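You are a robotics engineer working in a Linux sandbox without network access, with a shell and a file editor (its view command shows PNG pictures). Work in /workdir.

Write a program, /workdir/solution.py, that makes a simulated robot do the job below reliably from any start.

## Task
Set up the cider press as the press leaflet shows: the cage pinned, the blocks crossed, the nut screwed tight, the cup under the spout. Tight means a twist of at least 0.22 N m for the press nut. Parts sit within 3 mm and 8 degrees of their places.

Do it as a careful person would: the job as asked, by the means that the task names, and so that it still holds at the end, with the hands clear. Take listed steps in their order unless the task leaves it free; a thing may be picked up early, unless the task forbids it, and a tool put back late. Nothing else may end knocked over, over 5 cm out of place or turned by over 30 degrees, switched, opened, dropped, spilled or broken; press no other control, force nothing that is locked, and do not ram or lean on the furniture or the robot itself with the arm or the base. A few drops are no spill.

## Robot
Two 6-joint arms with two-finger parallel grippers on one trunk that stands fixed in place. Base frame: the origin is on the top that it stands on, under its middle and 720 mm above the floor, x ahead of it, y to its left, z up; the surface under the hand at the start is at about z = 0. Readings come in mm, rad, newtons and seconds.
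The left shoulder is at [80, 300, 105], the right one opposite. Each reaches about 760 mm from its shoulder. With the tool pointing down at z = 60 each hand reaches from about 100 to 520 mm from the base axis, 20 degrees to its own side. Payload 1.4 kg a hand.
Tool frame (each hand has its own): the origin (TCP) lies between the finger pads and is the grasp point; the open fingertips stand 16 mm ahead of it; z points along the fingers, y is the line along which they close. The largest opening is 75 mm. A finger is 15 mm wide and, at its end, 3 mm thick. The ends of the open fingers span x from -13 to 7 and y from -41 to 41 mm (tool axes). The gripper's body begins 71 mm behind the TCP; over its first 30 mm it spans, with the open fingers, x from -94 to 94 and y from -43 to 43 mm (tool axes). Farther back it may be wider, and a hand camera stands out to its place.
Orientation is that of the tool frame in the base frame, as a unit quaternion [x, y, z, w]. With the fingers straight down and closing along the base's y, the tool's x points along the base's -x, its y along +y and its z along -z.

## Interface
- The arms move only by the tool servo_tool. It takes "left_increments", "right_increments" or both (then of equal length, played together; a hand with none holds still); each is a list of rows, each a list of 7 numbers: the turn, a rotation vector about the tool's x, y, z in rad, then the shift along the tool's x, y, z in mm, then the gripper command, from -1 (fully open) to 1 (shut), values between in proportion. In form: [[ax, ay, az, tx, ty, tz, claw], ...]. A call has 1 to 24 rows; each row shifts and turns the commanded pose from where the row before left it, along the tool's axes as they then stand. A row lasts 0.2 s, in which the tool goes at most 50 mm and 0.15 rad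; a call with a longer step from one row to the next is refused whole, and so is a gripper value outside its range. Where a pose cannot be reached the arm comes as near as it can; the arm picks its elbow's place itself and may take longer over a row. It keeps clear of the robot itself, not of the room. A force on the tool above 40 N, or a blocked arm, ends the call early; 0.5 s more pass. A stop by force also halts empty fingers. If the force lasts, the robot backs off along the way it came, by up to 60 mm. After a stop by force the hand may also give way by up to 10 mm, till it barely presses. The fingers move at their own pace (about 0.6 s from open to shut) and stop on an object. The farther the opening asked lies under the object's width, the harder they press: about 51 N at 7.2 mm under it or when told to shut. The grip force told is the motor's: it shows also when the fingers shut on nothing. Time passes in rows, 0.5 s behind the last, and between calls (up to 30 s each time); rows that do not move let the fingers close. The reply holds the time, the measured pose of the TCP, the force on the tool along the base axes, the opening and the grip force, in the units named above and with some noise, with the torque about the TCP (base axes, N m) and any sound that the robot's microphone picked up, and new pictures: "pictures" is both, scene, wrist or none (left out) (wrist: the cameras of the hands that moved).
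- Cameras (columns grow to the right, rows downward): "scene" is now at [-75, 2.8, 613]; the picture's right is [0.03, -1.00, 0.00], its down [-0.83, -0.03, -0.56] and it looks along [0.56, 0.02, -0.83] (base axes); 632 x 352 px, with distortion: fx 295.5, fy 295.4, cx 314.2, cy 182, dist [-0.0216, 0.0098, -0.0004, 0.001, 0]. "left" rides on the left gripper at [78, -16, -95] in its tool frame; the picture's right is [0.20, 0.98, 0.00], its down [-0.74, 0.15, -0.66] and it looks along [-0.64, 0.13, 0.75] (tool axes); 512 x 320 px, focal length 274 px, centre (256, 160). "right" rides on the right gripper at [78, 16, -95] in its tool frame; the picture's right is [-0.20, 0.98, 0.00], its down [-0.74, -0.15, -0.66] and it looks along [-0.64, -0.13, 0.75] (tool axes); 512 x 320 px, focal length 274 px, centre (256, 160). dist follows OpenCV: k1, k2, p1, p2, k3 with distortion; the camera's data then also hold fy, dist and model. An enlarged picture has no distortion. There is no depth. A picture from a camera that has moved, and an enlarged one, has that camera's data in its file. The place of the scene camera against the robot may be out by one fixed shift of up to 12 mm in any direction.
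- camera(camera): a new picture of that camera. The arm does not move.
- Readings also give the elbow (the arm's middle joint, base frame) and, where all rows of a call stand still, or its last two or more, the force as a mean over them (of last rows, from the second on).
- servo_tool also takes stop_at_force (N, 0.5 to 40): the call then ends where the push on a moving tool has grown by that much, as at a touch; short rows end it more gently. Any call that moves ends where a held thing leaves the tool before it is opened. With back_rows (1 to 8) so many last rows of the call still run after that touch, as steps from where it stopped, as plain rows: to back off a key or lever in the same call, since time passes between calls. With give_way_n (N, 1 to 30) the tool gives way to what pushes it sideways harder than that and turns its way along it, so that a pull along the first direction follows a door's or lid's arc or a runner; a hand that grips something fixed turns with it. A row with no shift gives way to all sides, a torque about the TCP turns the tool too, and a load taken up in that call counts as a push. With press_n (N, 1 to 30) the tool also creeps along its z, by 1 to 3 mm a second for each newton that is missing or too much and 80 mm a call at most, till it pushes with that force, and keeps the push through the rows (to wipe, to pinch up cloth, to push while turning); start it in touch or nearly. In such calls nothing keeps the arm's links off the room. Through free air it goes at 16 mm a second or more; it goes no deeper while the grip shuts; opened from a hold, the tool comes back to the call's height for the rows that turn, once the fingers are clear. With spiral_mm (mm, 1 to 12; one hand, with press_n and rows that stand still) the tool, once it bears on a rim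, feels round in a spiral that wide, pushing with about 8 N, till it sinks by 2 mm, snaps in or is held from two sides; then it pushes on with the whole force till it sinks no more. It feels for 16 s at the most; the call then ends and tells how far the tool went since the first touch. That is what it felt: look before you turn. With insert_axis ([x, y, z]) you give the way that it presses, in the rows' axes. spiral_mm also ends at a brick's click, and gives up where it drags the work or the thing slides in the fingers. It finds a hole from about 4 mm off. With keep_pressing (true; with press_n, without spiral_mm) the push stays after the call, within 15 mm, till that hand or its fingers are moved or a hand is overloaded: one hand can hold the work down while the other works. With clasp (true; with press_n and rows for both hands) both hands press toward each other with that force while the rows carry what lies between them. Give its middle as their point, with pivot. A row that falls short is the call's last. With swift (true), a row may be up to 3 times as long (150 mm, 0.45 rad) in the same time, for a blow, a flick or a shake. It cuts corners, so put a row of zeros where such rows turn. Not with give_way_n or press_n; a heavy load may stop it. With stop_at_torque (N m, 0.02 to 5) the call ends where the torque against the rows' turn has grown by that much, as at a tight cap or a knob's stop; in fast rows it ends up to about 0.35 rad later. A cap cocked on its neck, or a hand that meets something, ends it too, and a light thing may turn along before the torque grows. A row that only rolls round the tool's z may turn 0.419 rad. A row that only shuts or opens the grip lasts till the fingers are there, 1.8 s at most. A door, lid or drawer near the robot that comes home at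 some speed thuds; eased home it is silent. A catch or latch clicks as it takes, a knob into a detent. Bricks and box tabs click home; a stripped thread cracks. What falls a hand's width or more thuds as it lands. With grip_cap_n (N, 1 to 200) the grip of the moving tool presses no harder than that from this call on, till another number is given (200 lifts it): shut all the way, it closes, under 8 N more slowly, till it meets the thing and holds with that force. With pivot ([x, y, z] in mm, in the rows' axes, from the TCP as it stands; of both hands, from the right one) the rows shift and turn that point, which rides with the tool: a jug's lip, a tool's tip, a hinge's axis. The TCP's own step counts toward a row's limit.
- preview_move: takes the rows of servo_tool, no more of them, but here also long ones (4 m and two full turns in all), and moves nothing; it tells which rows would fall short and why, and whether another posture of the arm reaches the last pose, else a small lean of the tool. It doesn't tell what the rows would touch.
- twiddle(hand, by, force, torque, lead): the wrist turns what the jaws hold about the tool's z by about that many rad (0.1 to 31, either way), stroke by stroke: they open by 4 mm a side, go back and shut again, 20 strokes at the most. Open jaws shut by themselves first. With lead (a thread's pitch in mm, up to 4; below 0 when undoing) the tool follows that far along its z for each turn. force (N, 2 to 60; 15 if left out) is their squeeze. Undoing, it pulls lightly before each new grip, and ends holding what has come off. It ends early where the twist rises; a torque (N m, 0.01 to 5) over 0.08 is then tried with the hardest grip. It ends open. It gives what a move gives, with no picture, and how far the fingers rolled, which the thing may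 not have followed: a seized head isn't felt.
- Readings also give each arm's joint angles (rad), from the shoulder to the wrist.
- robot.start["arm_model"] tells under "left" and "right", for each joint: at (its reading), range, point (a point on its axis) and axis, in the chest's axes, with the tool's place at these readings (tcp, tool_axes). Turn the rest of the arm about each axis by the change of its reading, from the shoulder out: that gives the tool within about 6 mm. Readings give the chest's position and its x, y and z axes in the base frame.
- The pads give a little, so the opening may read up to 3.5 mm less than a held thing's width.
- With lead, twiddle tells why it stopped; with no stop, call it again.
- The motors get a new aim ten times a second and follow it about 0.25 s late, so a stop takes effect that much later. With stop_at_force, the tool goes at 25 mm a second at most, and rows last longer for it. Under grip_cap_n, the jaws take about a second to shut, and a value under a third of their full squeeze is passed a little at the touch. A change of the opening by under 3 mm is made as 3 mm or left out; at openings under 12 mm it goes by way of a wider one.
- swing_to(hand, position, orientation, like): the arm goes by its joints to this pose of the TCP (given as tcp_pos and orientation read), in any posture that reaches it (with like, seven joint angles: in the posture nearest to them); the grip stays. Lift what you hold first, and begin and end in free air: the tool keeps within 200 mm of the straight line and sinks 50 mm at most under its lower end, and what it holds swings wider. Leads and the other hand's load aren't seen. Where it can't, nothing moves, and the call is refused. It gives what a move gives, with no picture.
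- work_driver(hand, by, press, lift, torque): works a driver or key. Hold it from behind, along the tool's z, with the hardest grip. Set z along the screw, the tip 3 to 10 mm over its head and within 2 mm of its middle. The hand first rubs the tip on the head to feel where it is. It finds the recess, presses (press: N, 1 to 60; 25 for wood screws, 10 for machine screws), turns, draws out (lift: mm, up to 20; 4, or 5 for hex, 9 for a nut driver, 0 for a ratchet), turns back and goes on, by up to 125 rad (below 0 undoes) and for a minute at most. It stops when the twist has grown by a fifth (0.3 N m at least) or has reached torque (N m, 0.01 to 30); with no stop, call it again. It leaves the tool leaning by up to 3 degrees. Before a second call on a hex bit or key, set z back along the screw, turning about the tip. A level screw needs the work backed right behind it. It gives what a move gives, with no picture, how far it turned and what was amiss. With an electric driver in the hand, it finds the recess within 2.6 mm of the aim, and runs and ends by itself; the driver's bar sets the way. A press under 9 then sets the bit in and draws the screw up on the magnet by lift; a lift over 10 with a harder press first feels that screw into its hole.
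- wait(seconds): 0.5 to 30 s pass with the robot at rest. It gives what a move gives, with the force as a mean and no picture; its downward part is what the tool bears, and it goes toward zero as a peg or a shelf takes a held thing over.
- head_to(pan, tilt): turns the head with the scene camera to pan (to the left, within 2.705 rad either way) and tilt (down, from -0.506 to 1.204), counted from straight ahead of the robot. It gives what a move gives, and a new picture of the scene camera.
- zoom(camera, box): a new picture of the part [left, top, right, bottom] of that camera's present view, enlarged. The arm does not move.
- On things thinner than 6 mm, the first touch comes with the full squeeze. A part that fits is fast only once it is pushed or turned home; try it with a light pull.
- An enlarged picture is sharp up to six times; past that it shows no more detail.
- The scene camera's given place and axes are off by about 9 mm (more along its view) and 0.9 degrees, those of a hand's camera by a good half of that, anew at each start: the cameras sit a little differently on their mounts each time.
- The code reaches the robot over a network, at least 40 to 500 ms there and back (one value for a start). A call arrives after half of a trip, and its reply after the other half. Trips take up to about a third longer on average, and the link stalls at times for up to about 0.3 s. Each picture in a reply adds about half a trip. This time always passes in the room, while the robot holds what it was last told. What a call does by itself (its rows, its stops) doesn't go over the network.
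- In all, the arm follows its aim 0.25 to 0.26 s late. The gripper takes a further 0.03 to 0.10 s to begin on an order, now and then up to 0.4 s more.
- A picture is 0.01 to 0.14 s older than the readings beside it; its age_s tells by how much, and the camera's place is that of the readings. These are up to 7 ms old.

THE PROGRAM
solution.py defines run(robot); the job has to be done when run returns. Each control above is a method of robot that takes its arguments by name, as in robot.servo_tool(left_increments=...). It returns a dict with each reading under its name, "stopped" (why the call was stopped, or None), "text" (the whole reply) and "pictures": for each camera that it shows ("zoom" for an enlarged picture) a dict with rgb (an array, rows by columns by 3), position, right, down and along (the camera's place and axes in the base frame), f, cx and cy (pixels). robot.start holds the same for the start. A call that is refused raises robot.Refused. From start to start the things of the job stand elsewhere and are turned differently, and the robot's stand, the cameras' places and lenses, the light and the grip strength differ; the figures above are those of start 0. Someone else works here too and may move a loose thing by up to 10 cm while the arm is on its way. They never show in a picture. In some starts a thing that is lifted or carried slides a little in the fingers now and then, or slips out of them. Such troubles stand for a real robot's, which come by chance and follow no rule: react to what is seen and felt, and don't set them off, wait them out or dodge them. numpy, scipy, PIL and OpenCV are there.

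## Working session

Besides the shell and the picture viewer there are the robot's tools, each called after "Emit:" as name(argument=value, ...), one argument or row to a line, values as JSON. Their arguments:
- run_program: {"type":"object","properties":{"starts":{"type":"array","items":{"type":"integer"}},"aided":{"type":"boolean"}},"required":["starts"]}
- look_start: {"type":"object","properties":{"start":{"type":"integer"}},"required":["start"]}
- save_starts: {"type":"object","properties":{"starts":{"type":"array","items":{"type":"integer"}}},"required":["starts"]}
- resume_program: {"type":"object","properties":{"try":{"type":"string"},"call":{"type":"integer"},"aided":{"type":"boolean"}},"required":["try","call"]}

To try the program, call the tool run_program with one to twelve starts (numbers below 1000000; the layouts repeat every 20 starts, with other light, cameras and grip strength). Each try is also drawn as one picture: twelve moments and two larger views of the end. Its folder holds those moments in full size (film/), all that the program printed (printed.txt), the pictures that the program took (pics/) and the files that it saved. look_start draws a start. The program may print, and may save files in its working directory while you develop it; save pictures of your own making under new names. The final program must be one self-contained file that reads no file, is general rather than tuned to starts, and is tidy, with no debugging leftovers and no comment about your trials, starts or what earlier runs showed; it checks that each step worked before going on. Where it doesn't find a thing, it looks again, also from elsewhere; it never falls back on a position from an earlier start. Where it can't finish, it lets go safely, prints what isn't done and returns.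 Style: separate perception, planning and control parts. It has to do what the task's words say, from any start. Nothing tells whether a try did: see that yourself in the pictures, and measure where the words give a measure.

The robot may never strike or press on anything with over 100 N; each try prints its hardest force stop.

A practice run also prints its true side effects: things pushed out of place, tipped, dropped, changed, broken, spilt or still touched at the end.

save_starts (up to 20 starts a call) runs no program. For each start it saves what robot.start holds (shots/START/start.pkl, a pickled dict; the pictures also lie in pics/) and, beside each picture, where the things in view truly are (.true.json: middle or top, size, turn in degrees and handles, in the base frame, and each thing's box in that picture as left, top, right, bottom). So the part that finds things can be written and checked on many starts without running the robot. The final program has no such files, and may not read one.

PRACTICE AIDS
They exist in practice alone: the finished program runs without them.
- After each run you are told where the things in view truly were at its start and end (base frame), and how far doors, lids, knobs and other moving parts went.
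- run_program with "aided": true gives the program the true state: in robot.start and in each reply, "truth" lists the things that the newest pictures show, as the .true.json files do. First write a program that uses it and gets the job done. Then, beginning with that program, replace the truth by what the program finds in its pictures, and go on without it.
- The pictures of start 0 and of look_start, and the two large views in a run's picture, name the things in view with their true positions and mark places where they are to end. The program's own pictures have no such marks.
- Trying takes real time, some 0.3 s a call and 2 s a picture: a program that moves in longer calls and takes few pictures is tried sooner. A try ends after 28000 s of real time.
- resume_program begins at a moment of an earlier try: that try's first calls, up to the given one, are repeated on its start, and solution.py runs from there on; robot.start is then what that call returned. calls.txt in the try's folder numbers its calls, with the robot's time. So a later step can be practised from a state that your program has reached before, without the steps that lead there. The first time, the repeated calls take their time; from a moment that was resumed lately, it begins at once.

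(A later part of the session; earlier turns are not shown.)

```bash
cd /workdir; ls; wc -l src/*.py dev/*.py
```

```text
build.py
dev
old
pics
runs
shots
solution.py
src
start0
tmp
   170 src/a_geometry.py
   430 src/b_shapes.py
   254 src/c_vision.py
   190 src/d_search.py
   260 src/e_world.py
   209 src/f_watch.py
   467 src/g_plan.py
   130 src/h_control.py
   255 src/i_skills.py
   270 src/j_job.py
    13 dev/armfit.py
    39 dev/armfit2.py
    50 dev/cal2.py
    19 dev/cal3.py
    12 dev/cal4.py
    19 dev/camoff.py
    15 dev/camoff2.py
    14 dev/common.py
    31 dev/cup.py
    33 dev/det0.py
    70 dev/dims.py
    44 dev/exp8.py
    67 dev/explore.py
    54 dev/fake.py
    16 dev/fake1.py
    50 dev/fing.py
     2 dev/ident.py
    66 dev/kin.py
    20 dev/lag.py
    13 dev/lag2.py
    14 dev/lag3.py
    24 dev/lagfit.py
    30 dev/lagfit2.py
    29 dev/mklay.py
    14 dev/mont.py
    28 dev/ops8.py
    20 dev/ov.py
    71 dev/perc.py
    28 dev/plan0.py
    21 dev/plan1.py
    48 dev/plan2.py
    48 dev/rec.py
    45 dev/replay.py
    25 dev/show.py
     2 dev/sub.py
    31 dev/surv.py
    10 dev/t1.py
     8 dev/t2.py
     9 dev/t3.py
    17 dev/t4.py
     8 dev/t5.py
    17 dev/t6.py
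    15 dev/t7.py
  3844 total
```

```bash
cd /workdir; cat src/a_geometry.py src/b_shapes.py
```

```text
"""Sets up the cider press as its leaflet shows.

The file has these parts: geometry, shapes, perception, planning, control and the job itself.
Lengths are in mm and angles in rad. A pose is a 4 x 4 matrix; a twist is (shift, turn).
"""
import functools
import itertools
import math

import cv2
import numpy as np
from scipy.spatial import ConvexHull
from scipy.spatial.transform import Rotation

# ======================================================================================
# Geometry and arm kinematics
# ======================================================================================

SIDE = {"left": 1, "right": -1}
JOINT_LOW = np.array([-2.583, -1.535, 0.035, -1.535, 0.035, -2.059])
JOINT_HIGH = np.array([3.019, 2.059, 3.054, 1.535, 3.106, 2.059])
UPPER_ARM, FOREARM, FOREARM_BEND, WRIST = 264.0, 252.24, 0.2402, 74.0
TCP_FROM_WRIST, CAMERA_AT = np.array([44.0, 0.0, 166.2]), np.array([77.8, -16.1, -95.0])
UP = np.array([0.0, 0.0, 1.0])


def rot(vector):
    return cv2.Rodrigues(np.array(vector, float))[0]


def rotvec(R):
    return Rotation.from_matrix(R).as_rotvec()


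def rx(a):
    c, s = math.cos(a), math.sin(a)
    return np.array([[1, 0, 0], [0, c, -s], [0, s, c]])


def ry(a):
    c, s = math.cos(a), math.sin(a)
    return np.array([[c, 0, s], [0, 1, 0], [-s, 0, c]])


def rz(a):
    c, s = math.cos(a), math.sin(a)
    return np.array([[c, -s, 0], [s, c, 0], [0, 0, 1]])


def pose(p=(0, 0, 0), R=None):
    T = np.eye(4)
    T[:3, 3] = p
    if R is not None:
        T[:3, :3] = R
    return T


def inv(T):
    return pose(-T[:3, :3].T @ T[:3, 3], T[:3, :3].T)


def apply(T, points):
    return np.asarray(points, float) @ T[:3, :3].T + T[:3, 3]


def unit(v):
    v = np.asarray(v, float)
    return v / (np.linalg.norm(v, axis=-1, keepdims=True) + 1e-12)


def norm(v):
    return float(np.linalg.norm(v))


def skew(v):
    return np.array([[0, -v[2], v[1]], [v[2], 0, -v[0]], [-v[1], v[0], 0]])


def wrap(a):
    return (a + np.pi) % (2 * np.pi) - np.pi


def moved(T, twist):
    """The pose after a twist in its own axes."""
    return T @ pose(twist[:3], rot(twist[3:]))


def twist_between(A, B):
    D = inv(A) @ B
    return np.concatenate([D[:3, 3], rotvec(D[:3, :3])])


def shifted(T, shift):
    """The pose after a shift along the base axes."""
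    return pose(T[:3, 3] + shift, T[:3, :3])


def adjoint(T):
    """Takes a twist in the axes of T to one about the origin of T's parent frame."""
    A = np.zeros((6, 6))
    A[:3, :3] = A[3:, 3:] = T[:3, :3]
    A[:3, 3:] = skew(T[:3, 3]) @ T[:3, :3]
    return A


def heading(T):
    return math.atan2(T[1, 0], T[0, 0])


def tilt(T):
    return math.acos(np.clip(T[2, 2], -1, 1))


def facing_down(direction):
    """The least turn that makes a direction point down."""
    axis = np.cross(unit(direction), -UP)
    return rot(math.acos(-unit(direction)[2]) * (unit(axis) if norm(axis) > 1e-6 else np.array([1.0, 0, 0])))


def tool_pose(p, yaw=0.0, lean=0.0):
    """Fingers down, leaning by `lean` toward the heading `yaw`; the camera is on the near side."""
    return pose(p, rz(yaw) @ ry(np.pi - lean))


def link_frames(hand, q):
    """The frames of the six joints and of the tool."""
    s = SIDE[hand]
    frames = [pose([60, 300 * s, 105], rz(-s * q[0]))]
    for p, R in (([20, 0, 0], ry(q[1])), ([0, 0, UPPER_ARM], ry(q[2])), ([-60, 0, 245], ry(q[3])),
                 ([0, 0, WRIST], rx(-s * (q[4] - np.pi / 2))), ([0, 0, 0], rz(-s * q[5])), (TCP_FROM_WRIST, None)):
        frames.append(frames[-1] @ pose(p, R))
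    return frames


def joint_twists(hand, frames):
    """6 x 6: the twist about the base origin that each joint gives per rad."""
    s = SIDE[hand]
    axes = np.array([F[:3, k] * sign for F, k, sign in zip(frames, (2, 1, 1, 1, 0, 2), (-s, 1, 1, 1, -s, -s))])
    return np.vstack([np.cross([F[:3, 3] for F in frames[:6]], axes).T, axes.T])


def forward(hand, q):
    return link_frames(hand, q)[-1]


def inverse(hand, T):
    """The joint angles (elbow up) for a tool pose, or None beyond the arm's length."""
    s = SIDE[hand]
    wrist = T[:3, 3] - T[:3, :3] @ TCP_FROM_WRIST - [60, 300 * s, 105]
    swing = math.atan2(wrist[1], wrist[0])
    R = rz(-swing) @ T[:3, :3]
    pitch = math.atan2(R[0, 2], R[2, 2])
    pitch += 2 * np.pi * (pitch < -1)
    out = math.hypot(wrist[0], wrist[1]) - 20 - WRIST * math.sin(pitch)
    high = wrist[2] - WRIST * math.cos(pitch)
    cosine = (out ** 2 + high ** 2 - UPPER_ARM ** 2 - FOREARM ** 2) / (2 * UPPER_ARM * FOREARM)
    if abs(cosine) > 1:
        return None
    bend = math.acos(cosine)
    shoulder = math.atan2(out, high) - math.atan2(FOREARM * math.sin(bend), UPPER_ARM + FOREARM * cosine)
    elbow = bend + FOREARM_BEND
    return np.array([-s * swing, shoulder, elbow, pitch - shoulder - elbow,
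                     np.pi / 2 + s * math.asin(max(-1, min(1, R[1, 2]))), -s * math.atan2(R[1, 0], R[1, 1])])


def joint_room(q):
    """How far a posture is from the joints' ends and from the stretched arm."""
    if q is None:
        return -1.0
    return min((q - JOINT_LOW).min(), (JOINT_HIGH - q).min(), q[2] - FOREARM_BEND - 0.25)


# ======================================================================================
# Shapes: the edges that a camera sees of a thing, and the convex solids that it fills
# ======================================================================================

PLAIN, DARK, RED = 0, 1, 2  # how a face differs from what lies behind its outline


def spread_over(lengths, spacing):
    """Evenly spaced marks on a chain of edges: the edge of each and its share of that edge."""
    ends = np.cumsum(lengths)
    marks = np.arange(spacing / 2, lengths.sum() - 1e-6, spacing)
    k = np.searchsorted(ends, marks)
    return k, 1 - (ends[k] - marks) / lengths[k]


def levers(points):
    """How far the points reach from each axis."""
    return np.sqrt(((points ** 2).sum(1)[:, None] - points ** 2).max(0))


class Solids:
    """Convex solids as arrays of corners and of face planes; each has a ball round it and a wanted slack."""

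    def __init__(self, corners, planes, centres, radii, slack):
        self.corners, self.planes, self.centres, self.radii, self.slack = corners, planes, centres, radii, slack

    @staticmethod
    def padded(arrays, axis):
        size = max(a.shape[axis] for a in arrays)
        return [np.take(a, np.arange(size) % a.shape[axis], axis) for a in arrays]

    @staticmethod
    def around(clouds, slack):
        planes = [np.unique(ConvexHull(c).equations.round(4), axis=0) for c in clouds]
        centres = np.array([(c.min(0) + c.max(0)) / 2 for c in clouds])
        radii = np.array([np.linalg.norm(c - m, axis=1).max() for c, m in zip(clouds, centres)])
        return Solids(np.array(Solids.padded(clouds, 0)), np.array(Solids.padded(planes, 0)), centres, radii,
                      np.array(slack, float))

    @staticmethod
    def joined(parts):
        return Solids(np.vstack(Solids.padded([p.corners for p in parts], 1)),
                      np.vstack(Solids.padded([p.planes for p in parts], 1)), np.vstack([p.centres for p in parts]),
                      np.hstack([p.radii for p in parts]), np.hstack([p.slack for p in parts]))

    def at(self, T):
        return Solids(apply(T, self.corners), self.planes @ inv(T), apply(T, self.centres), self.radii, self.slack)

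    def gap_to(self, other, most=30.0):
        """A lower bound of the free distance between the two sets, less their slack; `most` at the most."""
        slack = self.slack[:, None] + other.slack
        apart = np.linalg.norm(self.centres[:, None] - other.centres, axis=-1) - self.radii[:, None] - other.radii
        i, k = np.nonzero(apart - slack < most)
        mine, theirs = self.planes[i], other.planes[k]
        gaps = ((theirs[..., :3] @ self.corners[i].transpose(0, 2, 1)).min(2) + theirs[..., 3]).max(1) - slack[i, k]
        near = gaps < most
        back = (mine[near, :, :3] @ other.corners[k[near]].transpose(0, 2, 1)).min(2) + mine[near, :, 3]
        return np.maximum(gaps[near], back.max(1) - slack[i, k][near]).min(initial=most)

    def hide(self, points, eye_at, margin=0.0):
        """Which points these solids, grown by the margin, hide from the eye."""
        rays = points - eye_at
        along = rays @ (self.centres - eye_at).T
        length = (rays ** 2).sum(1)[:, None]
        share = np.clip(along / length, 0, 1)
        miss = ((self.centres - eye_at) ** 2).sum(1) - 2 * share * along + share ** 2 * length
        ray, solid = np.nonzero(miss < (self.radii + max(margin, 0)) ** 2)
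        height = (self.planes[..., :3] @ eye_at + self.planes[..., 3] - margin)[solid]
        rate = (self.planes[solid, :, :3] @ rays[ray, :, None])[..., 0]
        cut = -height / np.where(abs(rate) < 1e-9, 1e-9, rate)
        enter, leave = np.where(rate < 0, cut, 0).max(1), np.where(rate >= 0, cut, 1).min(1)
        result = np.zeros(len(points), bool)
        result[ray[np.maximum(enter, 0) < np.minimum(leave, 1)]] = True
        return result

    def top_under(self, points):
        """The height of the highest solid under or over each point, and 0 where there is none."""
        side = self.planes[..., :2] @ points[:, :2].T + self.planes[..., 3:]
        rise = self.planes[..., 2:3]
        cut = -side / np.where(abs(rise) < 1e-6, 1e-6, rise)
        top, foot = np.where(rise > -1e-6, cut, np.inf).min(1), np.where(rise > -1e-6, -np.inf, cut).max(1)
        return np.where(top > foot, top, 0).max(0)


class Shape:
    def __init__(self):
        self.rows, self.clouds, self.slack = [], [], []

    def edge(self, a, b, n1, n2, weight=1.0, look=PLAIN, smooth=False):
        """An edge between faces with these normals. A smooth one shows only as an outline."""
        self.rows.append([*a, *b, *unit(n1), *unit(n2), weight, look, smooth])

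    def solid(self, corners, slack=0.0):
        self.clouds.append(np.array(corners, float))
        self.slack.append(slack)

    def brick(self, xs, ys, zs, slack=0.0):
        self.solid(list(itertools.product(xs, ys, zs)), slack)

    def cylinder(self, r, z0, z1, at=(0, 0), r1=None, slack=0.0):
        sides = 16 if r > 40 else 10
        self.solid([[at[0] + radius * math.cos(a), at[1] + radius * math.sin(a), z]
                    for a in np.arange(sides) * 2 * np.pi / sides for radius, z in ((r, z0), (r1 or r, z1))], slack)

    def prism(self, outline, z0, z1, at=np.eye(4), weights=(0.3, 1, 1), look=PLAIN, bevel=0.0, solid=True, skip=()):
        """An anticlockwise outline drawn up from z0 to z1; weights are for foot, upright and top edges."""
        P = np.array([[x, y, 0.0] for x, y in outline])
        sides = unit(np.cross(np.roll(P, -1, 0) - P, UP))

        def add(a, b, n1, n2, weight, smooth=False):
            inward = -bevel * (n1 + n2) * (not smooth)
            if weight:
                self.edge(*apply(at, [a + inward, b + inward]), at[:3, :3] @ n1, at[:3, :3] @ n2, weight, look, smooth)

        for i in set(range(len(P))) - set(skip):
            a, b = P[i], P[(i + 1) % len(P)]
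            add(a + z0 * UP, b + z0 * UP, sides[i], -UP, weights[0])
            add(a + z0 * UP, a + z1 * UP, sides[i - 1], sides[i], weights[1], sides[i - 1] @ sides[i] > 0.9)
            add(a + z1 * UP, b + z1 * UP, sides[i], UP, weights[2])
        if solid:
            self.solid(apply(at, np.vstack([P + z0 * UP, P + z1 * UP])))

    def box(self, x0, x1, y0, y1, z0, z1, **style):
        self.prism([(x0, y0), (x1, y0), (x1, y1), (x0, y1)], z0, z1, **style)

    def lathe(self, profile, at=(0, 0), look=PLAIN, arc=(0, 2 * np.pi), steps=32, outline=1.0):
        """The edges of a turned body. The profile (radius, z, weight of that rim) runs out, up and in again."""
        P = np.array(profile, float)
        angles = np.linspace(*arc, steps + 1)
        along = np.diff(P[:, :2], axis=0)
        normals = unit(np.stack([along[:, 1], -along[:, 0]], 1))
        half = (angles[1] - angles[0]) / 2

        def turned(r, z, a):
            return np.array([r * math.cos(a), r * math.sin(a), z])

        centre = np.array([*at, 0.0])
        for a, b in zip(angles, angles[1:]):
            for i, (r, z, weight) in enumerate(P):
                if 0 < i < len(P) - 1 and weight:
                    mean = r * (1 + half ** 2 / 3)
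                    self.edge(centre + turned(mean, z, a), centre + turned(mean, z, b),
                              turned(*normals[i - 1], a + half), turned(*normals[i], a + half), weight, look)
                if i < len(P) - 1 and outline and normals[i, 0] > 0.6 and abs(along[i, 1]) > 3.5:
                    self.edge(centre + turned(r, z, a), centre + turned(*P[i + 1, :2], a),
                              turned(*normals[i], a - half), turned(*normals[i], a + half), outline, look, True)

    def finish(self):
        self.rows = rows = np.array(self.rows, float).reshape(-1, 15)
        self.a, self.b, self.n1, self.n2 = (rows[:, i:i + 3] for i in (0, 3, 6, 9))
        self.weight, self.look, self.smooth = rows[:, 12], rows[:, 13].astype(int), rows[:, 14] > 0
        self.solids = Solids.around(self.clouds, self.slack)
        every = np.vstack(self.clouds)
        self.hull = every[ConvexHull(every).vertices]
        self.centre = (every.min(0) + every.max(0)) / 2
        self.radius = np.linalg.norm(every - self.centre, axis=1).max()
        self.levers = levers(every - self.centre)
        k, share = spread_over(np.linalg.norm(self.b - self.a, axis=1), 4.0)
        self.skin = np.vstack([self.hull, self.a[k] + share[:, None] * (self.b - self.a)[k]])
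        return self


class Group:
    """Several shapes, each at its pose, taken as one."""

    def __init__(self, members):
        self.a, self.b = (np.vstack([apply(T, getattr(s, end)) for s, T in members]) for end in "ab")
        self.n1, self.n2 = (np.vstack([getattr(s, n) @ T[:3, :3].T for s, T in members]) for n in ("n1", "n2"))
        self.weight, self.look, self.smooth = (np.hstack([getattr(s, name) for s, _ in members])
                                               for name in ("weight", "look", "smooth"))
        self.solids = Solids.joined([s.solids.at(T) for s, T in members])
        self.centre = self.a.mean(0)
        self.radius = np.linalg.norm(self.a - self.centre, axis=1).max()
        self.levers = levers(self.a - self.centre)


FLOOR, POMACE, SPINDLE_TOP = 50.5, 108.2, 209.0
EYE_X, LOW_EYE, HIGH_EYE, PIN_SHAFT, KNOB_Y = 86.8, (40.7, 55.3), (57.2, 72.3), 39.1, 34.0
BOARD_TOP, TIP = 10.0, 16.0
PAD = np.array([1.0, 0.0, 12.0])  # the middle of the pads' grip, in tool axes


def spout_shape(s):
    for y in (9.1, -12):
        s.box(-125, -101, y, y + 2.9, 45.2, 58.5, look=RED, weights=(1, 1, 1), skip=(1,))
    s.box(-125, -101, -9.1, 9.1, 45.2, FLOOR, look=RED, weights=(1, 0, 1), skip=(0, 1, 2))
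    return s.finish()


def press_shape():
    """The spindle is the z axis and the spout points along -x."""
    s = Shape()
    s.lathe([(0, 45, 0), (99.9, 45, 0.7), (101, 60.35, 0.7), (99.35, 63.1, 0.6), (95.9, 60.8, 0.5), (95.2, FLOOR, 0),
             (0, FLOOR, 0)], look=RED, arc=(-3.017, 3.017), steps=40)
    s.cylinder(98, 0, 50, r1=99)
    for a in np.radians(np.arange(-150, 151, 30)):
        s.solid([[r * math.cos(a + b), r * math.sin(a + b), z]
                 for b in (-0.25, 0.25) for r in (99.5, 101) for z in (50, 60.5)], slack=2)
    s.lathe([(90, FLOOR, 0), (63.2, FLOOR, 0.7), (63.2, 104, 1), (59.1, POMACE, 0.5), (0, POMACE, 0)], steps=40)
    s.cylinder(63.2, FLOOR, 104)
    s.cylinder(63.2, 104, POMACE, r1=59.1)
    s.lathe([(0, POMACE, 0), (5.6, POMACE, 0), (5.6, 203, 0), (3.85, SPINDLE_TOP, 1), (0, SPINDLE_TOP, 0)], steps=24)
    s.cylinder(5.6, POMACE, 203, slack=1)
    s.cylinder(5.6, 203, SPINDLE_TOP, r1=3.85, slack=2)
    return spout_shape(s)


def eyes_shape(s, eye_foot, eye_top):
    for side in (1, -1):
        s.lathe([(0, eye_foot, 0), (8.14, eye_foot, 1), (8.14, eye_top, 1), (5.05, eye_top, 0.5), (4, eye_top - 1.5, 0)],
                at=(side * EYE_X, 0), look=DARK, steps=20)
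        s.cylinder(8.14, eye_foot, eye_top, (side * EYE_X, 0))
        s.solid([[side * x, y, z] for x, y in ((77, 4), (74, 21), (92, 7), (85, 3)) for z in (eye_foot, eye_top)])
    return s.finish()


def half_shape(eye_foot, eye_top):
    """The cage's axis is the z axis, the staves stand at y > 0 and the eyes lie on the x axis."""
    s = Shape()
    for a in np.radians(np.arange(10, 180, 20)):
        s.box(65.25, 75.27, -9.84, 9.84, 0, 85, at=pose(R=rz(a)), weights=(0.3, 0.6, 1), bevel=0.3)
    angles = np.linspace(0.02, np.pi - 0.02, 19)
    rim = np.column_stack([np.cos(angles), np.sin(angles), 0 * angles])
    for foot, top in ((10, 23.5), (50, 63.6)):
        for a, b in zip(rim, rim[1:]):
            s.edge(76.7 * a + foot * UP, 76.7 * b + foot * UP, a + b, -UP, 1, DARK, True)
            s.edge(75.2 * a + top * UP, 75.2 * b + top * UP, a + b, 0.02 * UP - a - b, 1, DARK, True)
        for a in np.radians(np.arange(20, 170, 20)):
            s.solid([[r * math.cos(a + b), r * math.sin(a + b), z]
                     for b in (-0.175, 0.175) for r in (75.5, 77.2) for z in (foot, top)])
    return eyes_shape(s, eye_foot, eye_top)


def pin_shape():
    s = Shape()
    s.lathe([(0, 53.3, 0), (8.5, 53.3, 1), (8.5, 68.45, 1), (7, 70, 1), (0, 70, 0)], steps=20)
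    s.lathe([(0, PIN_SHAFT, 0), (6.65, PIN_SHAFT, 1), (6.65, 53.3, 0), (0, 53.3, 0)], steps=20)
    s.lathe([(0, 0, 0), (2, 0, 0.7), (3.16, 2.5, 0), (3.16, PIN_SHAFT, 0), (0, PIN_SHAFT, 0)], steps=20)
    s.cylinder(8.5, 53.3, 69.3)
    s.cylinder(6.65, PIN_SHAFT, 53.3)
    s.cylinder(3.16, 0, PIN_SHAFT, r1=3.2)
    return s.finish()


def lid_shape():
    """The straight side runs along the x axis; the knob stands at y > 0."""
    s = Shape()
    arc = [(62.46 * math.cos(a), 62.46 * math.sin(a)) for a in np.linspace(0.0152, np.pi - 0.0152, 21)]
    notch = [(-7.9, 0.95), (-7.9, 7.9), (7.9, 7.9), (7.9, 0.95)]
    s.prism(arc + notch, 0, 11.1, weights=(0.5, 1, 1), solid=False)
    for piece in (arc[:10] + notch[3:], arc[11:] + notch[:1], arc[9:12] + notch[1:3]):
        s.solid([[x, y, z] for x, y in piece for z in (0, 11.1)])
    s.lathe([(20, 11.1, 0), (7.45, 11.1, 0.7), (7.45, 28.6, 1), (6.34, 31, 0.6), (0, 31, 0)], at=(0, KNOB_Y), steps=20)
    s.cylinder(7.45, 11.1, 29.2, (0, KNOB_Y))
    return s.finish()


def block_shape():
    s = Shape()
    s.box(-44, 44, -11, 11, 0, 22, weights=(0.5, 1, 1), bevel=0.3)
    return s.finish()


def plate_shape():
    s = Shape()
    s.box(-45, 45, -24, 24, 0, 12, weights=(0.7, 1, 1), bevel=0.3, look=RED)
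    s.lathe([(20, 12, 0), (7, 12, 1), (7, 0, 0)], steps=20)
    return s.finish()


def washer_shape():
    s = Shape()
    s.lathe([(0, 0.4, 0), (17.44, 0.4, 0.6), (17.44, 9.7, 1), (7.3, 9.7, 1), (7.3, 0, 0)], steps=24)
    s.cylinder(17.6, 0, 10)
    return s.finish()


def nut_shape():
    """The wings lie along the x axis."""
    s = Shape()
    s.lathe([(0, 0.4, 0), (15.44, 0.4, 0.6), (15.44, 25.1, 1), (6, 25.1, 0.7), (6, 0, 0)], steps=24, look=DARK)
    s.cylinder(15.6, 0, 25.5)
    for a in (0, np.pi):
        s.box(15, 40, -4.8, 4.8, 11.25, 22.3, at=pose(R=rz(a)), weights=(1, 1, 1), look=DARK, bevel=0.3, skip=(3,))
    return s.finish()


def cup_shape():
    s = Shape()
    s.lathe([(0, 0.2, 0), (22.8, 0.2, 0.2), (26.1, 4.6, 0.4), (27.9, 38, 0.7), (25.1, 38, 1), (25, 3.3, 0.6), (0, 3.3, 0)],
            steps=24, outline=0.6)
    s.cylinder(24, 0, 3)
    for a in np.arange(10) * np.pi / 5:
        s.solid([[r * math.cos(a + b), r * math.sin(a + b), z] for b in (-0.315, 0.315)
                 for r, z in ((25.9, 3), (26.6, 3), (26, 38), (28.2, 38))], slack=0.5)
    return s.finish()


def cage_board_shape():
    s = Shape()
    s.box(-124.5, 124.5, -149.5, 149.5, 0, BOARD_TOP, weights=(0.5, 0, 1))
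    for at in PIN_HOLDERS:
        s.lathe([(20, BOARD_TOP, 0), (10.9, BOARD_TOP, 0.5), (10.9, 43.1, 1), (5, 44, 0)], at=at, steps=16)
        s.cylinder(10.9, BOARD_TOP, 43.5, at)
    return s.finish()


def block_board_shape():
    s = Shape()
    s.box(-139.5, 139.5, -134.5, 134.5, 0, BOARD_TOP, weights=(0.5, 0, 1))
    for y in (54.5, 114.5):
        s.box(83, 138.4, y - 3.8, y + 3.8, BOARD_TOP, 17, weights=(1, 2, 2))
    return s.finish()


def leaflet_shape():
    s = Shape()
    s.box(0, 1.5, -211, 211, 0, 302.5, at=pose([-96, 0, 3.6], ry(0.527)), weights=(1, 1, 1), solid=False)
    s.box(-94, 97.6, -211, 211, 0, 1.5, weights=(0, 0, 1))
    s.solid([[x, y, z] for x, z in ((-96, 3.6), (56, 265), (58, 263), (50, 3.6)) for y in (-211, 211)], slack=4)
    return s.finish()


def finger_shape(side):
    """In tool axes, with the gripper shut. The sections are z, front x, inner y, outer y and back x."""
    s = Shape()
    sections = [(TIP, 6.7, 0.27, 2.83, -4), (2.4, 7.1, 0.17, 5.04, -16.1), (-11.8, 7.25, 1.05, 7.53, -29.1),
                (-32, 7.5, 2.28, 15.8, -47.5), (-46, 7.4, 3.1, 21.8, -60.1)]
    rings = [np.array([[front, side * inner, z], [front, side * outer, z], [back, side * outer, z], [back, side * inner, z]])
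             for z, front, inner, outer, back in sections]
    for n, (A, B) in enumerate(zip(rings, rings[1:])):
        faces = [side * np.cross(B[k] - A[(k + 1) % 4], B[(k + 1) % 4] - A[k]) for k in range(4)]
        for k in range(4):
            s.edge(A[k], B[k], faces[k - 1], faces[k], 1, DARK, True)
            if n == 0:
                s.edge(A[k], A[(k + 1) % 4], faces[k], UP, 2, DARK, True)
        s.solid(np.vstack([A, B]), slack=(0, 0.5, 1.5, 2)[n])
    s.solid([[x, side * y, z] for x, z in ((7.5, -46), (7.5, -70), (-93, -70), (-93, -47), (-55, -38))
             for y in (3, 27)], slack=3)
    return s.finish()


def palm_solids(hand):
    """In tool axes: the finger rails, the motor, and the camera on its stalk."""
    s = Shape()
    s.brick((-94, 8), (-45, 45), (-62, -90), slack=3)
    s.cylinder(30, -145, -90, (-44, 0), slack=4)
    s.brick((-20, 85), sorted((6 * SIDE[hand], -22 * SIDE[hand])), (-113, -128), slack=5)
    s.brick((74, 108), sorted((SIDE[hand], -33 * SIDE[hand])), (-97, -130), slack=5)
    return s.finish().solids


def link_solids():
    """The solids that ride with each of the first five joints, in that joint's frame."""
    links = [Shape() for _ in range(5)]
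    links[0].brick((-38, 55), (-42, 42), (-60, 36), slack=5)
    links[1].brick((-26, 26), (-30, 30), (30, 200), slack=8)
    links[1].brick((-36, 36), (-46, 46), (185, 300), slack=8)
    links[2].brick((-88, 20), (-36, 36), (-30, 75), slack=8)
    links[2].brick((-84, -36), (-26, 26), (75, 210), slack=8)
    links[2].brick((-92, -28), (-38, 38), (200, 277), slack=8)
    links[3].brick((-85, 34), (-38, 38), (0, 104), slack=6)
    links[4].brick((-42, 42), (-33, 33), (-32, 30), slack=6)
    return [s.finish().solids for s in links]


def stand_solids():
    """The feet of both arms and the column of the head."""
    s = Shape()
    for y in (300, -300):
        s.brick((22, 98), (y - 101, y + 101), (0, 5), slack=2)
        s.brick((22, 98), (y - 40, y + 40), (0, 60), slack=4)
    s.cylinder(50, 0, 20, slack=5)
    s.solid([[x + dx, y, z] for x, z in ((0, 0), (-110, 480)) for dx in (-45, 35) for y in (-40, 40)], slack=10)
    return s.finish().solids


PIN_HOLDERS = ((-94.5, -109.5), (-39.5, -109.5))
FINGERS = {side: finger_shape(side) for side in (1, -1)}
PALMS = {hand: palm_solids(hand) for hand in SIDE}
LINKS = link_solids()
STAND = stand_solids()


def fingers_shape(gap):
    return Group([(FINGERS[side], pose([0, side * gap / 2, 0])) for side in (1, -1)])


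@functools.lru_cache(64)
def gripper_solids(hand, gap):
    return Solids.joined([fingers_shape(gap).solids, PALMS[hand]])


def arm_solids(hand, q):
    return Solids.joined([link.at(F) for link, F in zip(LINKS, link_frames(hand, q))])


class Kind:
    """A sort of thing.

    folds: how often it looks the same in a full turn (0: it is round); lean: how far it may tilt on a board's edge;
    falls: its directions that may point down after a fall; mark: the edges that tell it from a look-alike;
    colour: a test on its brightness, redness and yellowness against its surroundings;
    cell and contrast: how coarsely it is searched for.
    """

    def __init__(self, name, shape, folds=1, count=1, lean=0.0, falls=(), mark=None, colour=None, cell=3.0, contrast=0.05):
        self.name, self.shape, self.folds, self.count, self.lean, self.falls = name, shape, folds, count, lean, falls
        self.mark, self.colour, self.cell, self.contrast = mark, colour, cell, contrast


HALF_FALLS = ((0, 1, 0), (0, -1, -0.1), (0, 0, 1))
PRESS = Kind("press", press_shape(), mark=spout_shape(Shape()))
LEAFLET = Kind("leaflet", leaflet_shape(), colour=lambda b, r, y: b - r - y > 0.3, cell=6.0, contrast=0.25)
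LOW_HALF = Kind("low-eyed half", half_shape(*LOW_EYE), lean=0.3, falls=HALF_FALLS, mark=eyes_shape(Shape(), *LOW_EYE))
HIGH_HALF = Kind("high-eyed half", half_shape(*HIGH_EYE), lean=0.3, falls=HALF_FALLS, mark=eyes_shape(Shape(), *HIGH_EYE))
PIN = Kind("pin", pin_shape(), folds=0, count=2, falls=[(1, 0, -0.1)], colour=lambda b, r, y: math.hypot(r, y) > 0.15)
LID = Kind("lid", lid_shape(), count=2, lean=0.2, falls=[(0, -0.6, 0.8)])
BLOCK = Kind("block", block_shape(), folds=2, count=4, lean=0.26, falls=[(1, 0, 0)], colour=lambda b, r, y: abs(r) > 0.08)
PLATE = Kind("plate", plate_shape(), folds=2, lean=0.3, colour=lambda b, r, y: r > 0.3)
WASHER = Kind("washer", washer_shape(), folds=0, lean=0.65, falls=[(1, 0, 0)], colour=lambda b, r, y: math.hypot(r, y) > 0.15)
NUT = Kind("nut", nut_shape(), folds=2, lean=0.5, falls=[(0, 1, 0), (0, 0, 1)], colour=lambda b, r, y: b < -0.25)
CUP = Kind("cup", cup_shape(), folds=0, lean=0.45, falls=[(1, 0, -0.05), (0, 0, 1)])
CAGE_BOARD = Kind("cage board", cage_board_shape())
BLOCK_BOARD = Kind("block board", block_board_shape())
HALVES, BOARDS = (HIGH_HALF, LOW_HALF), (CAGE_BOARD, BLOCK_BOARD)
PARTS = HALVES + (PLATE, NUT, CUP, BLOCK, LID, WASHER, PIN)
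KINDS = (PRESS, LEAFLET) + PARTS + BOARDS
```

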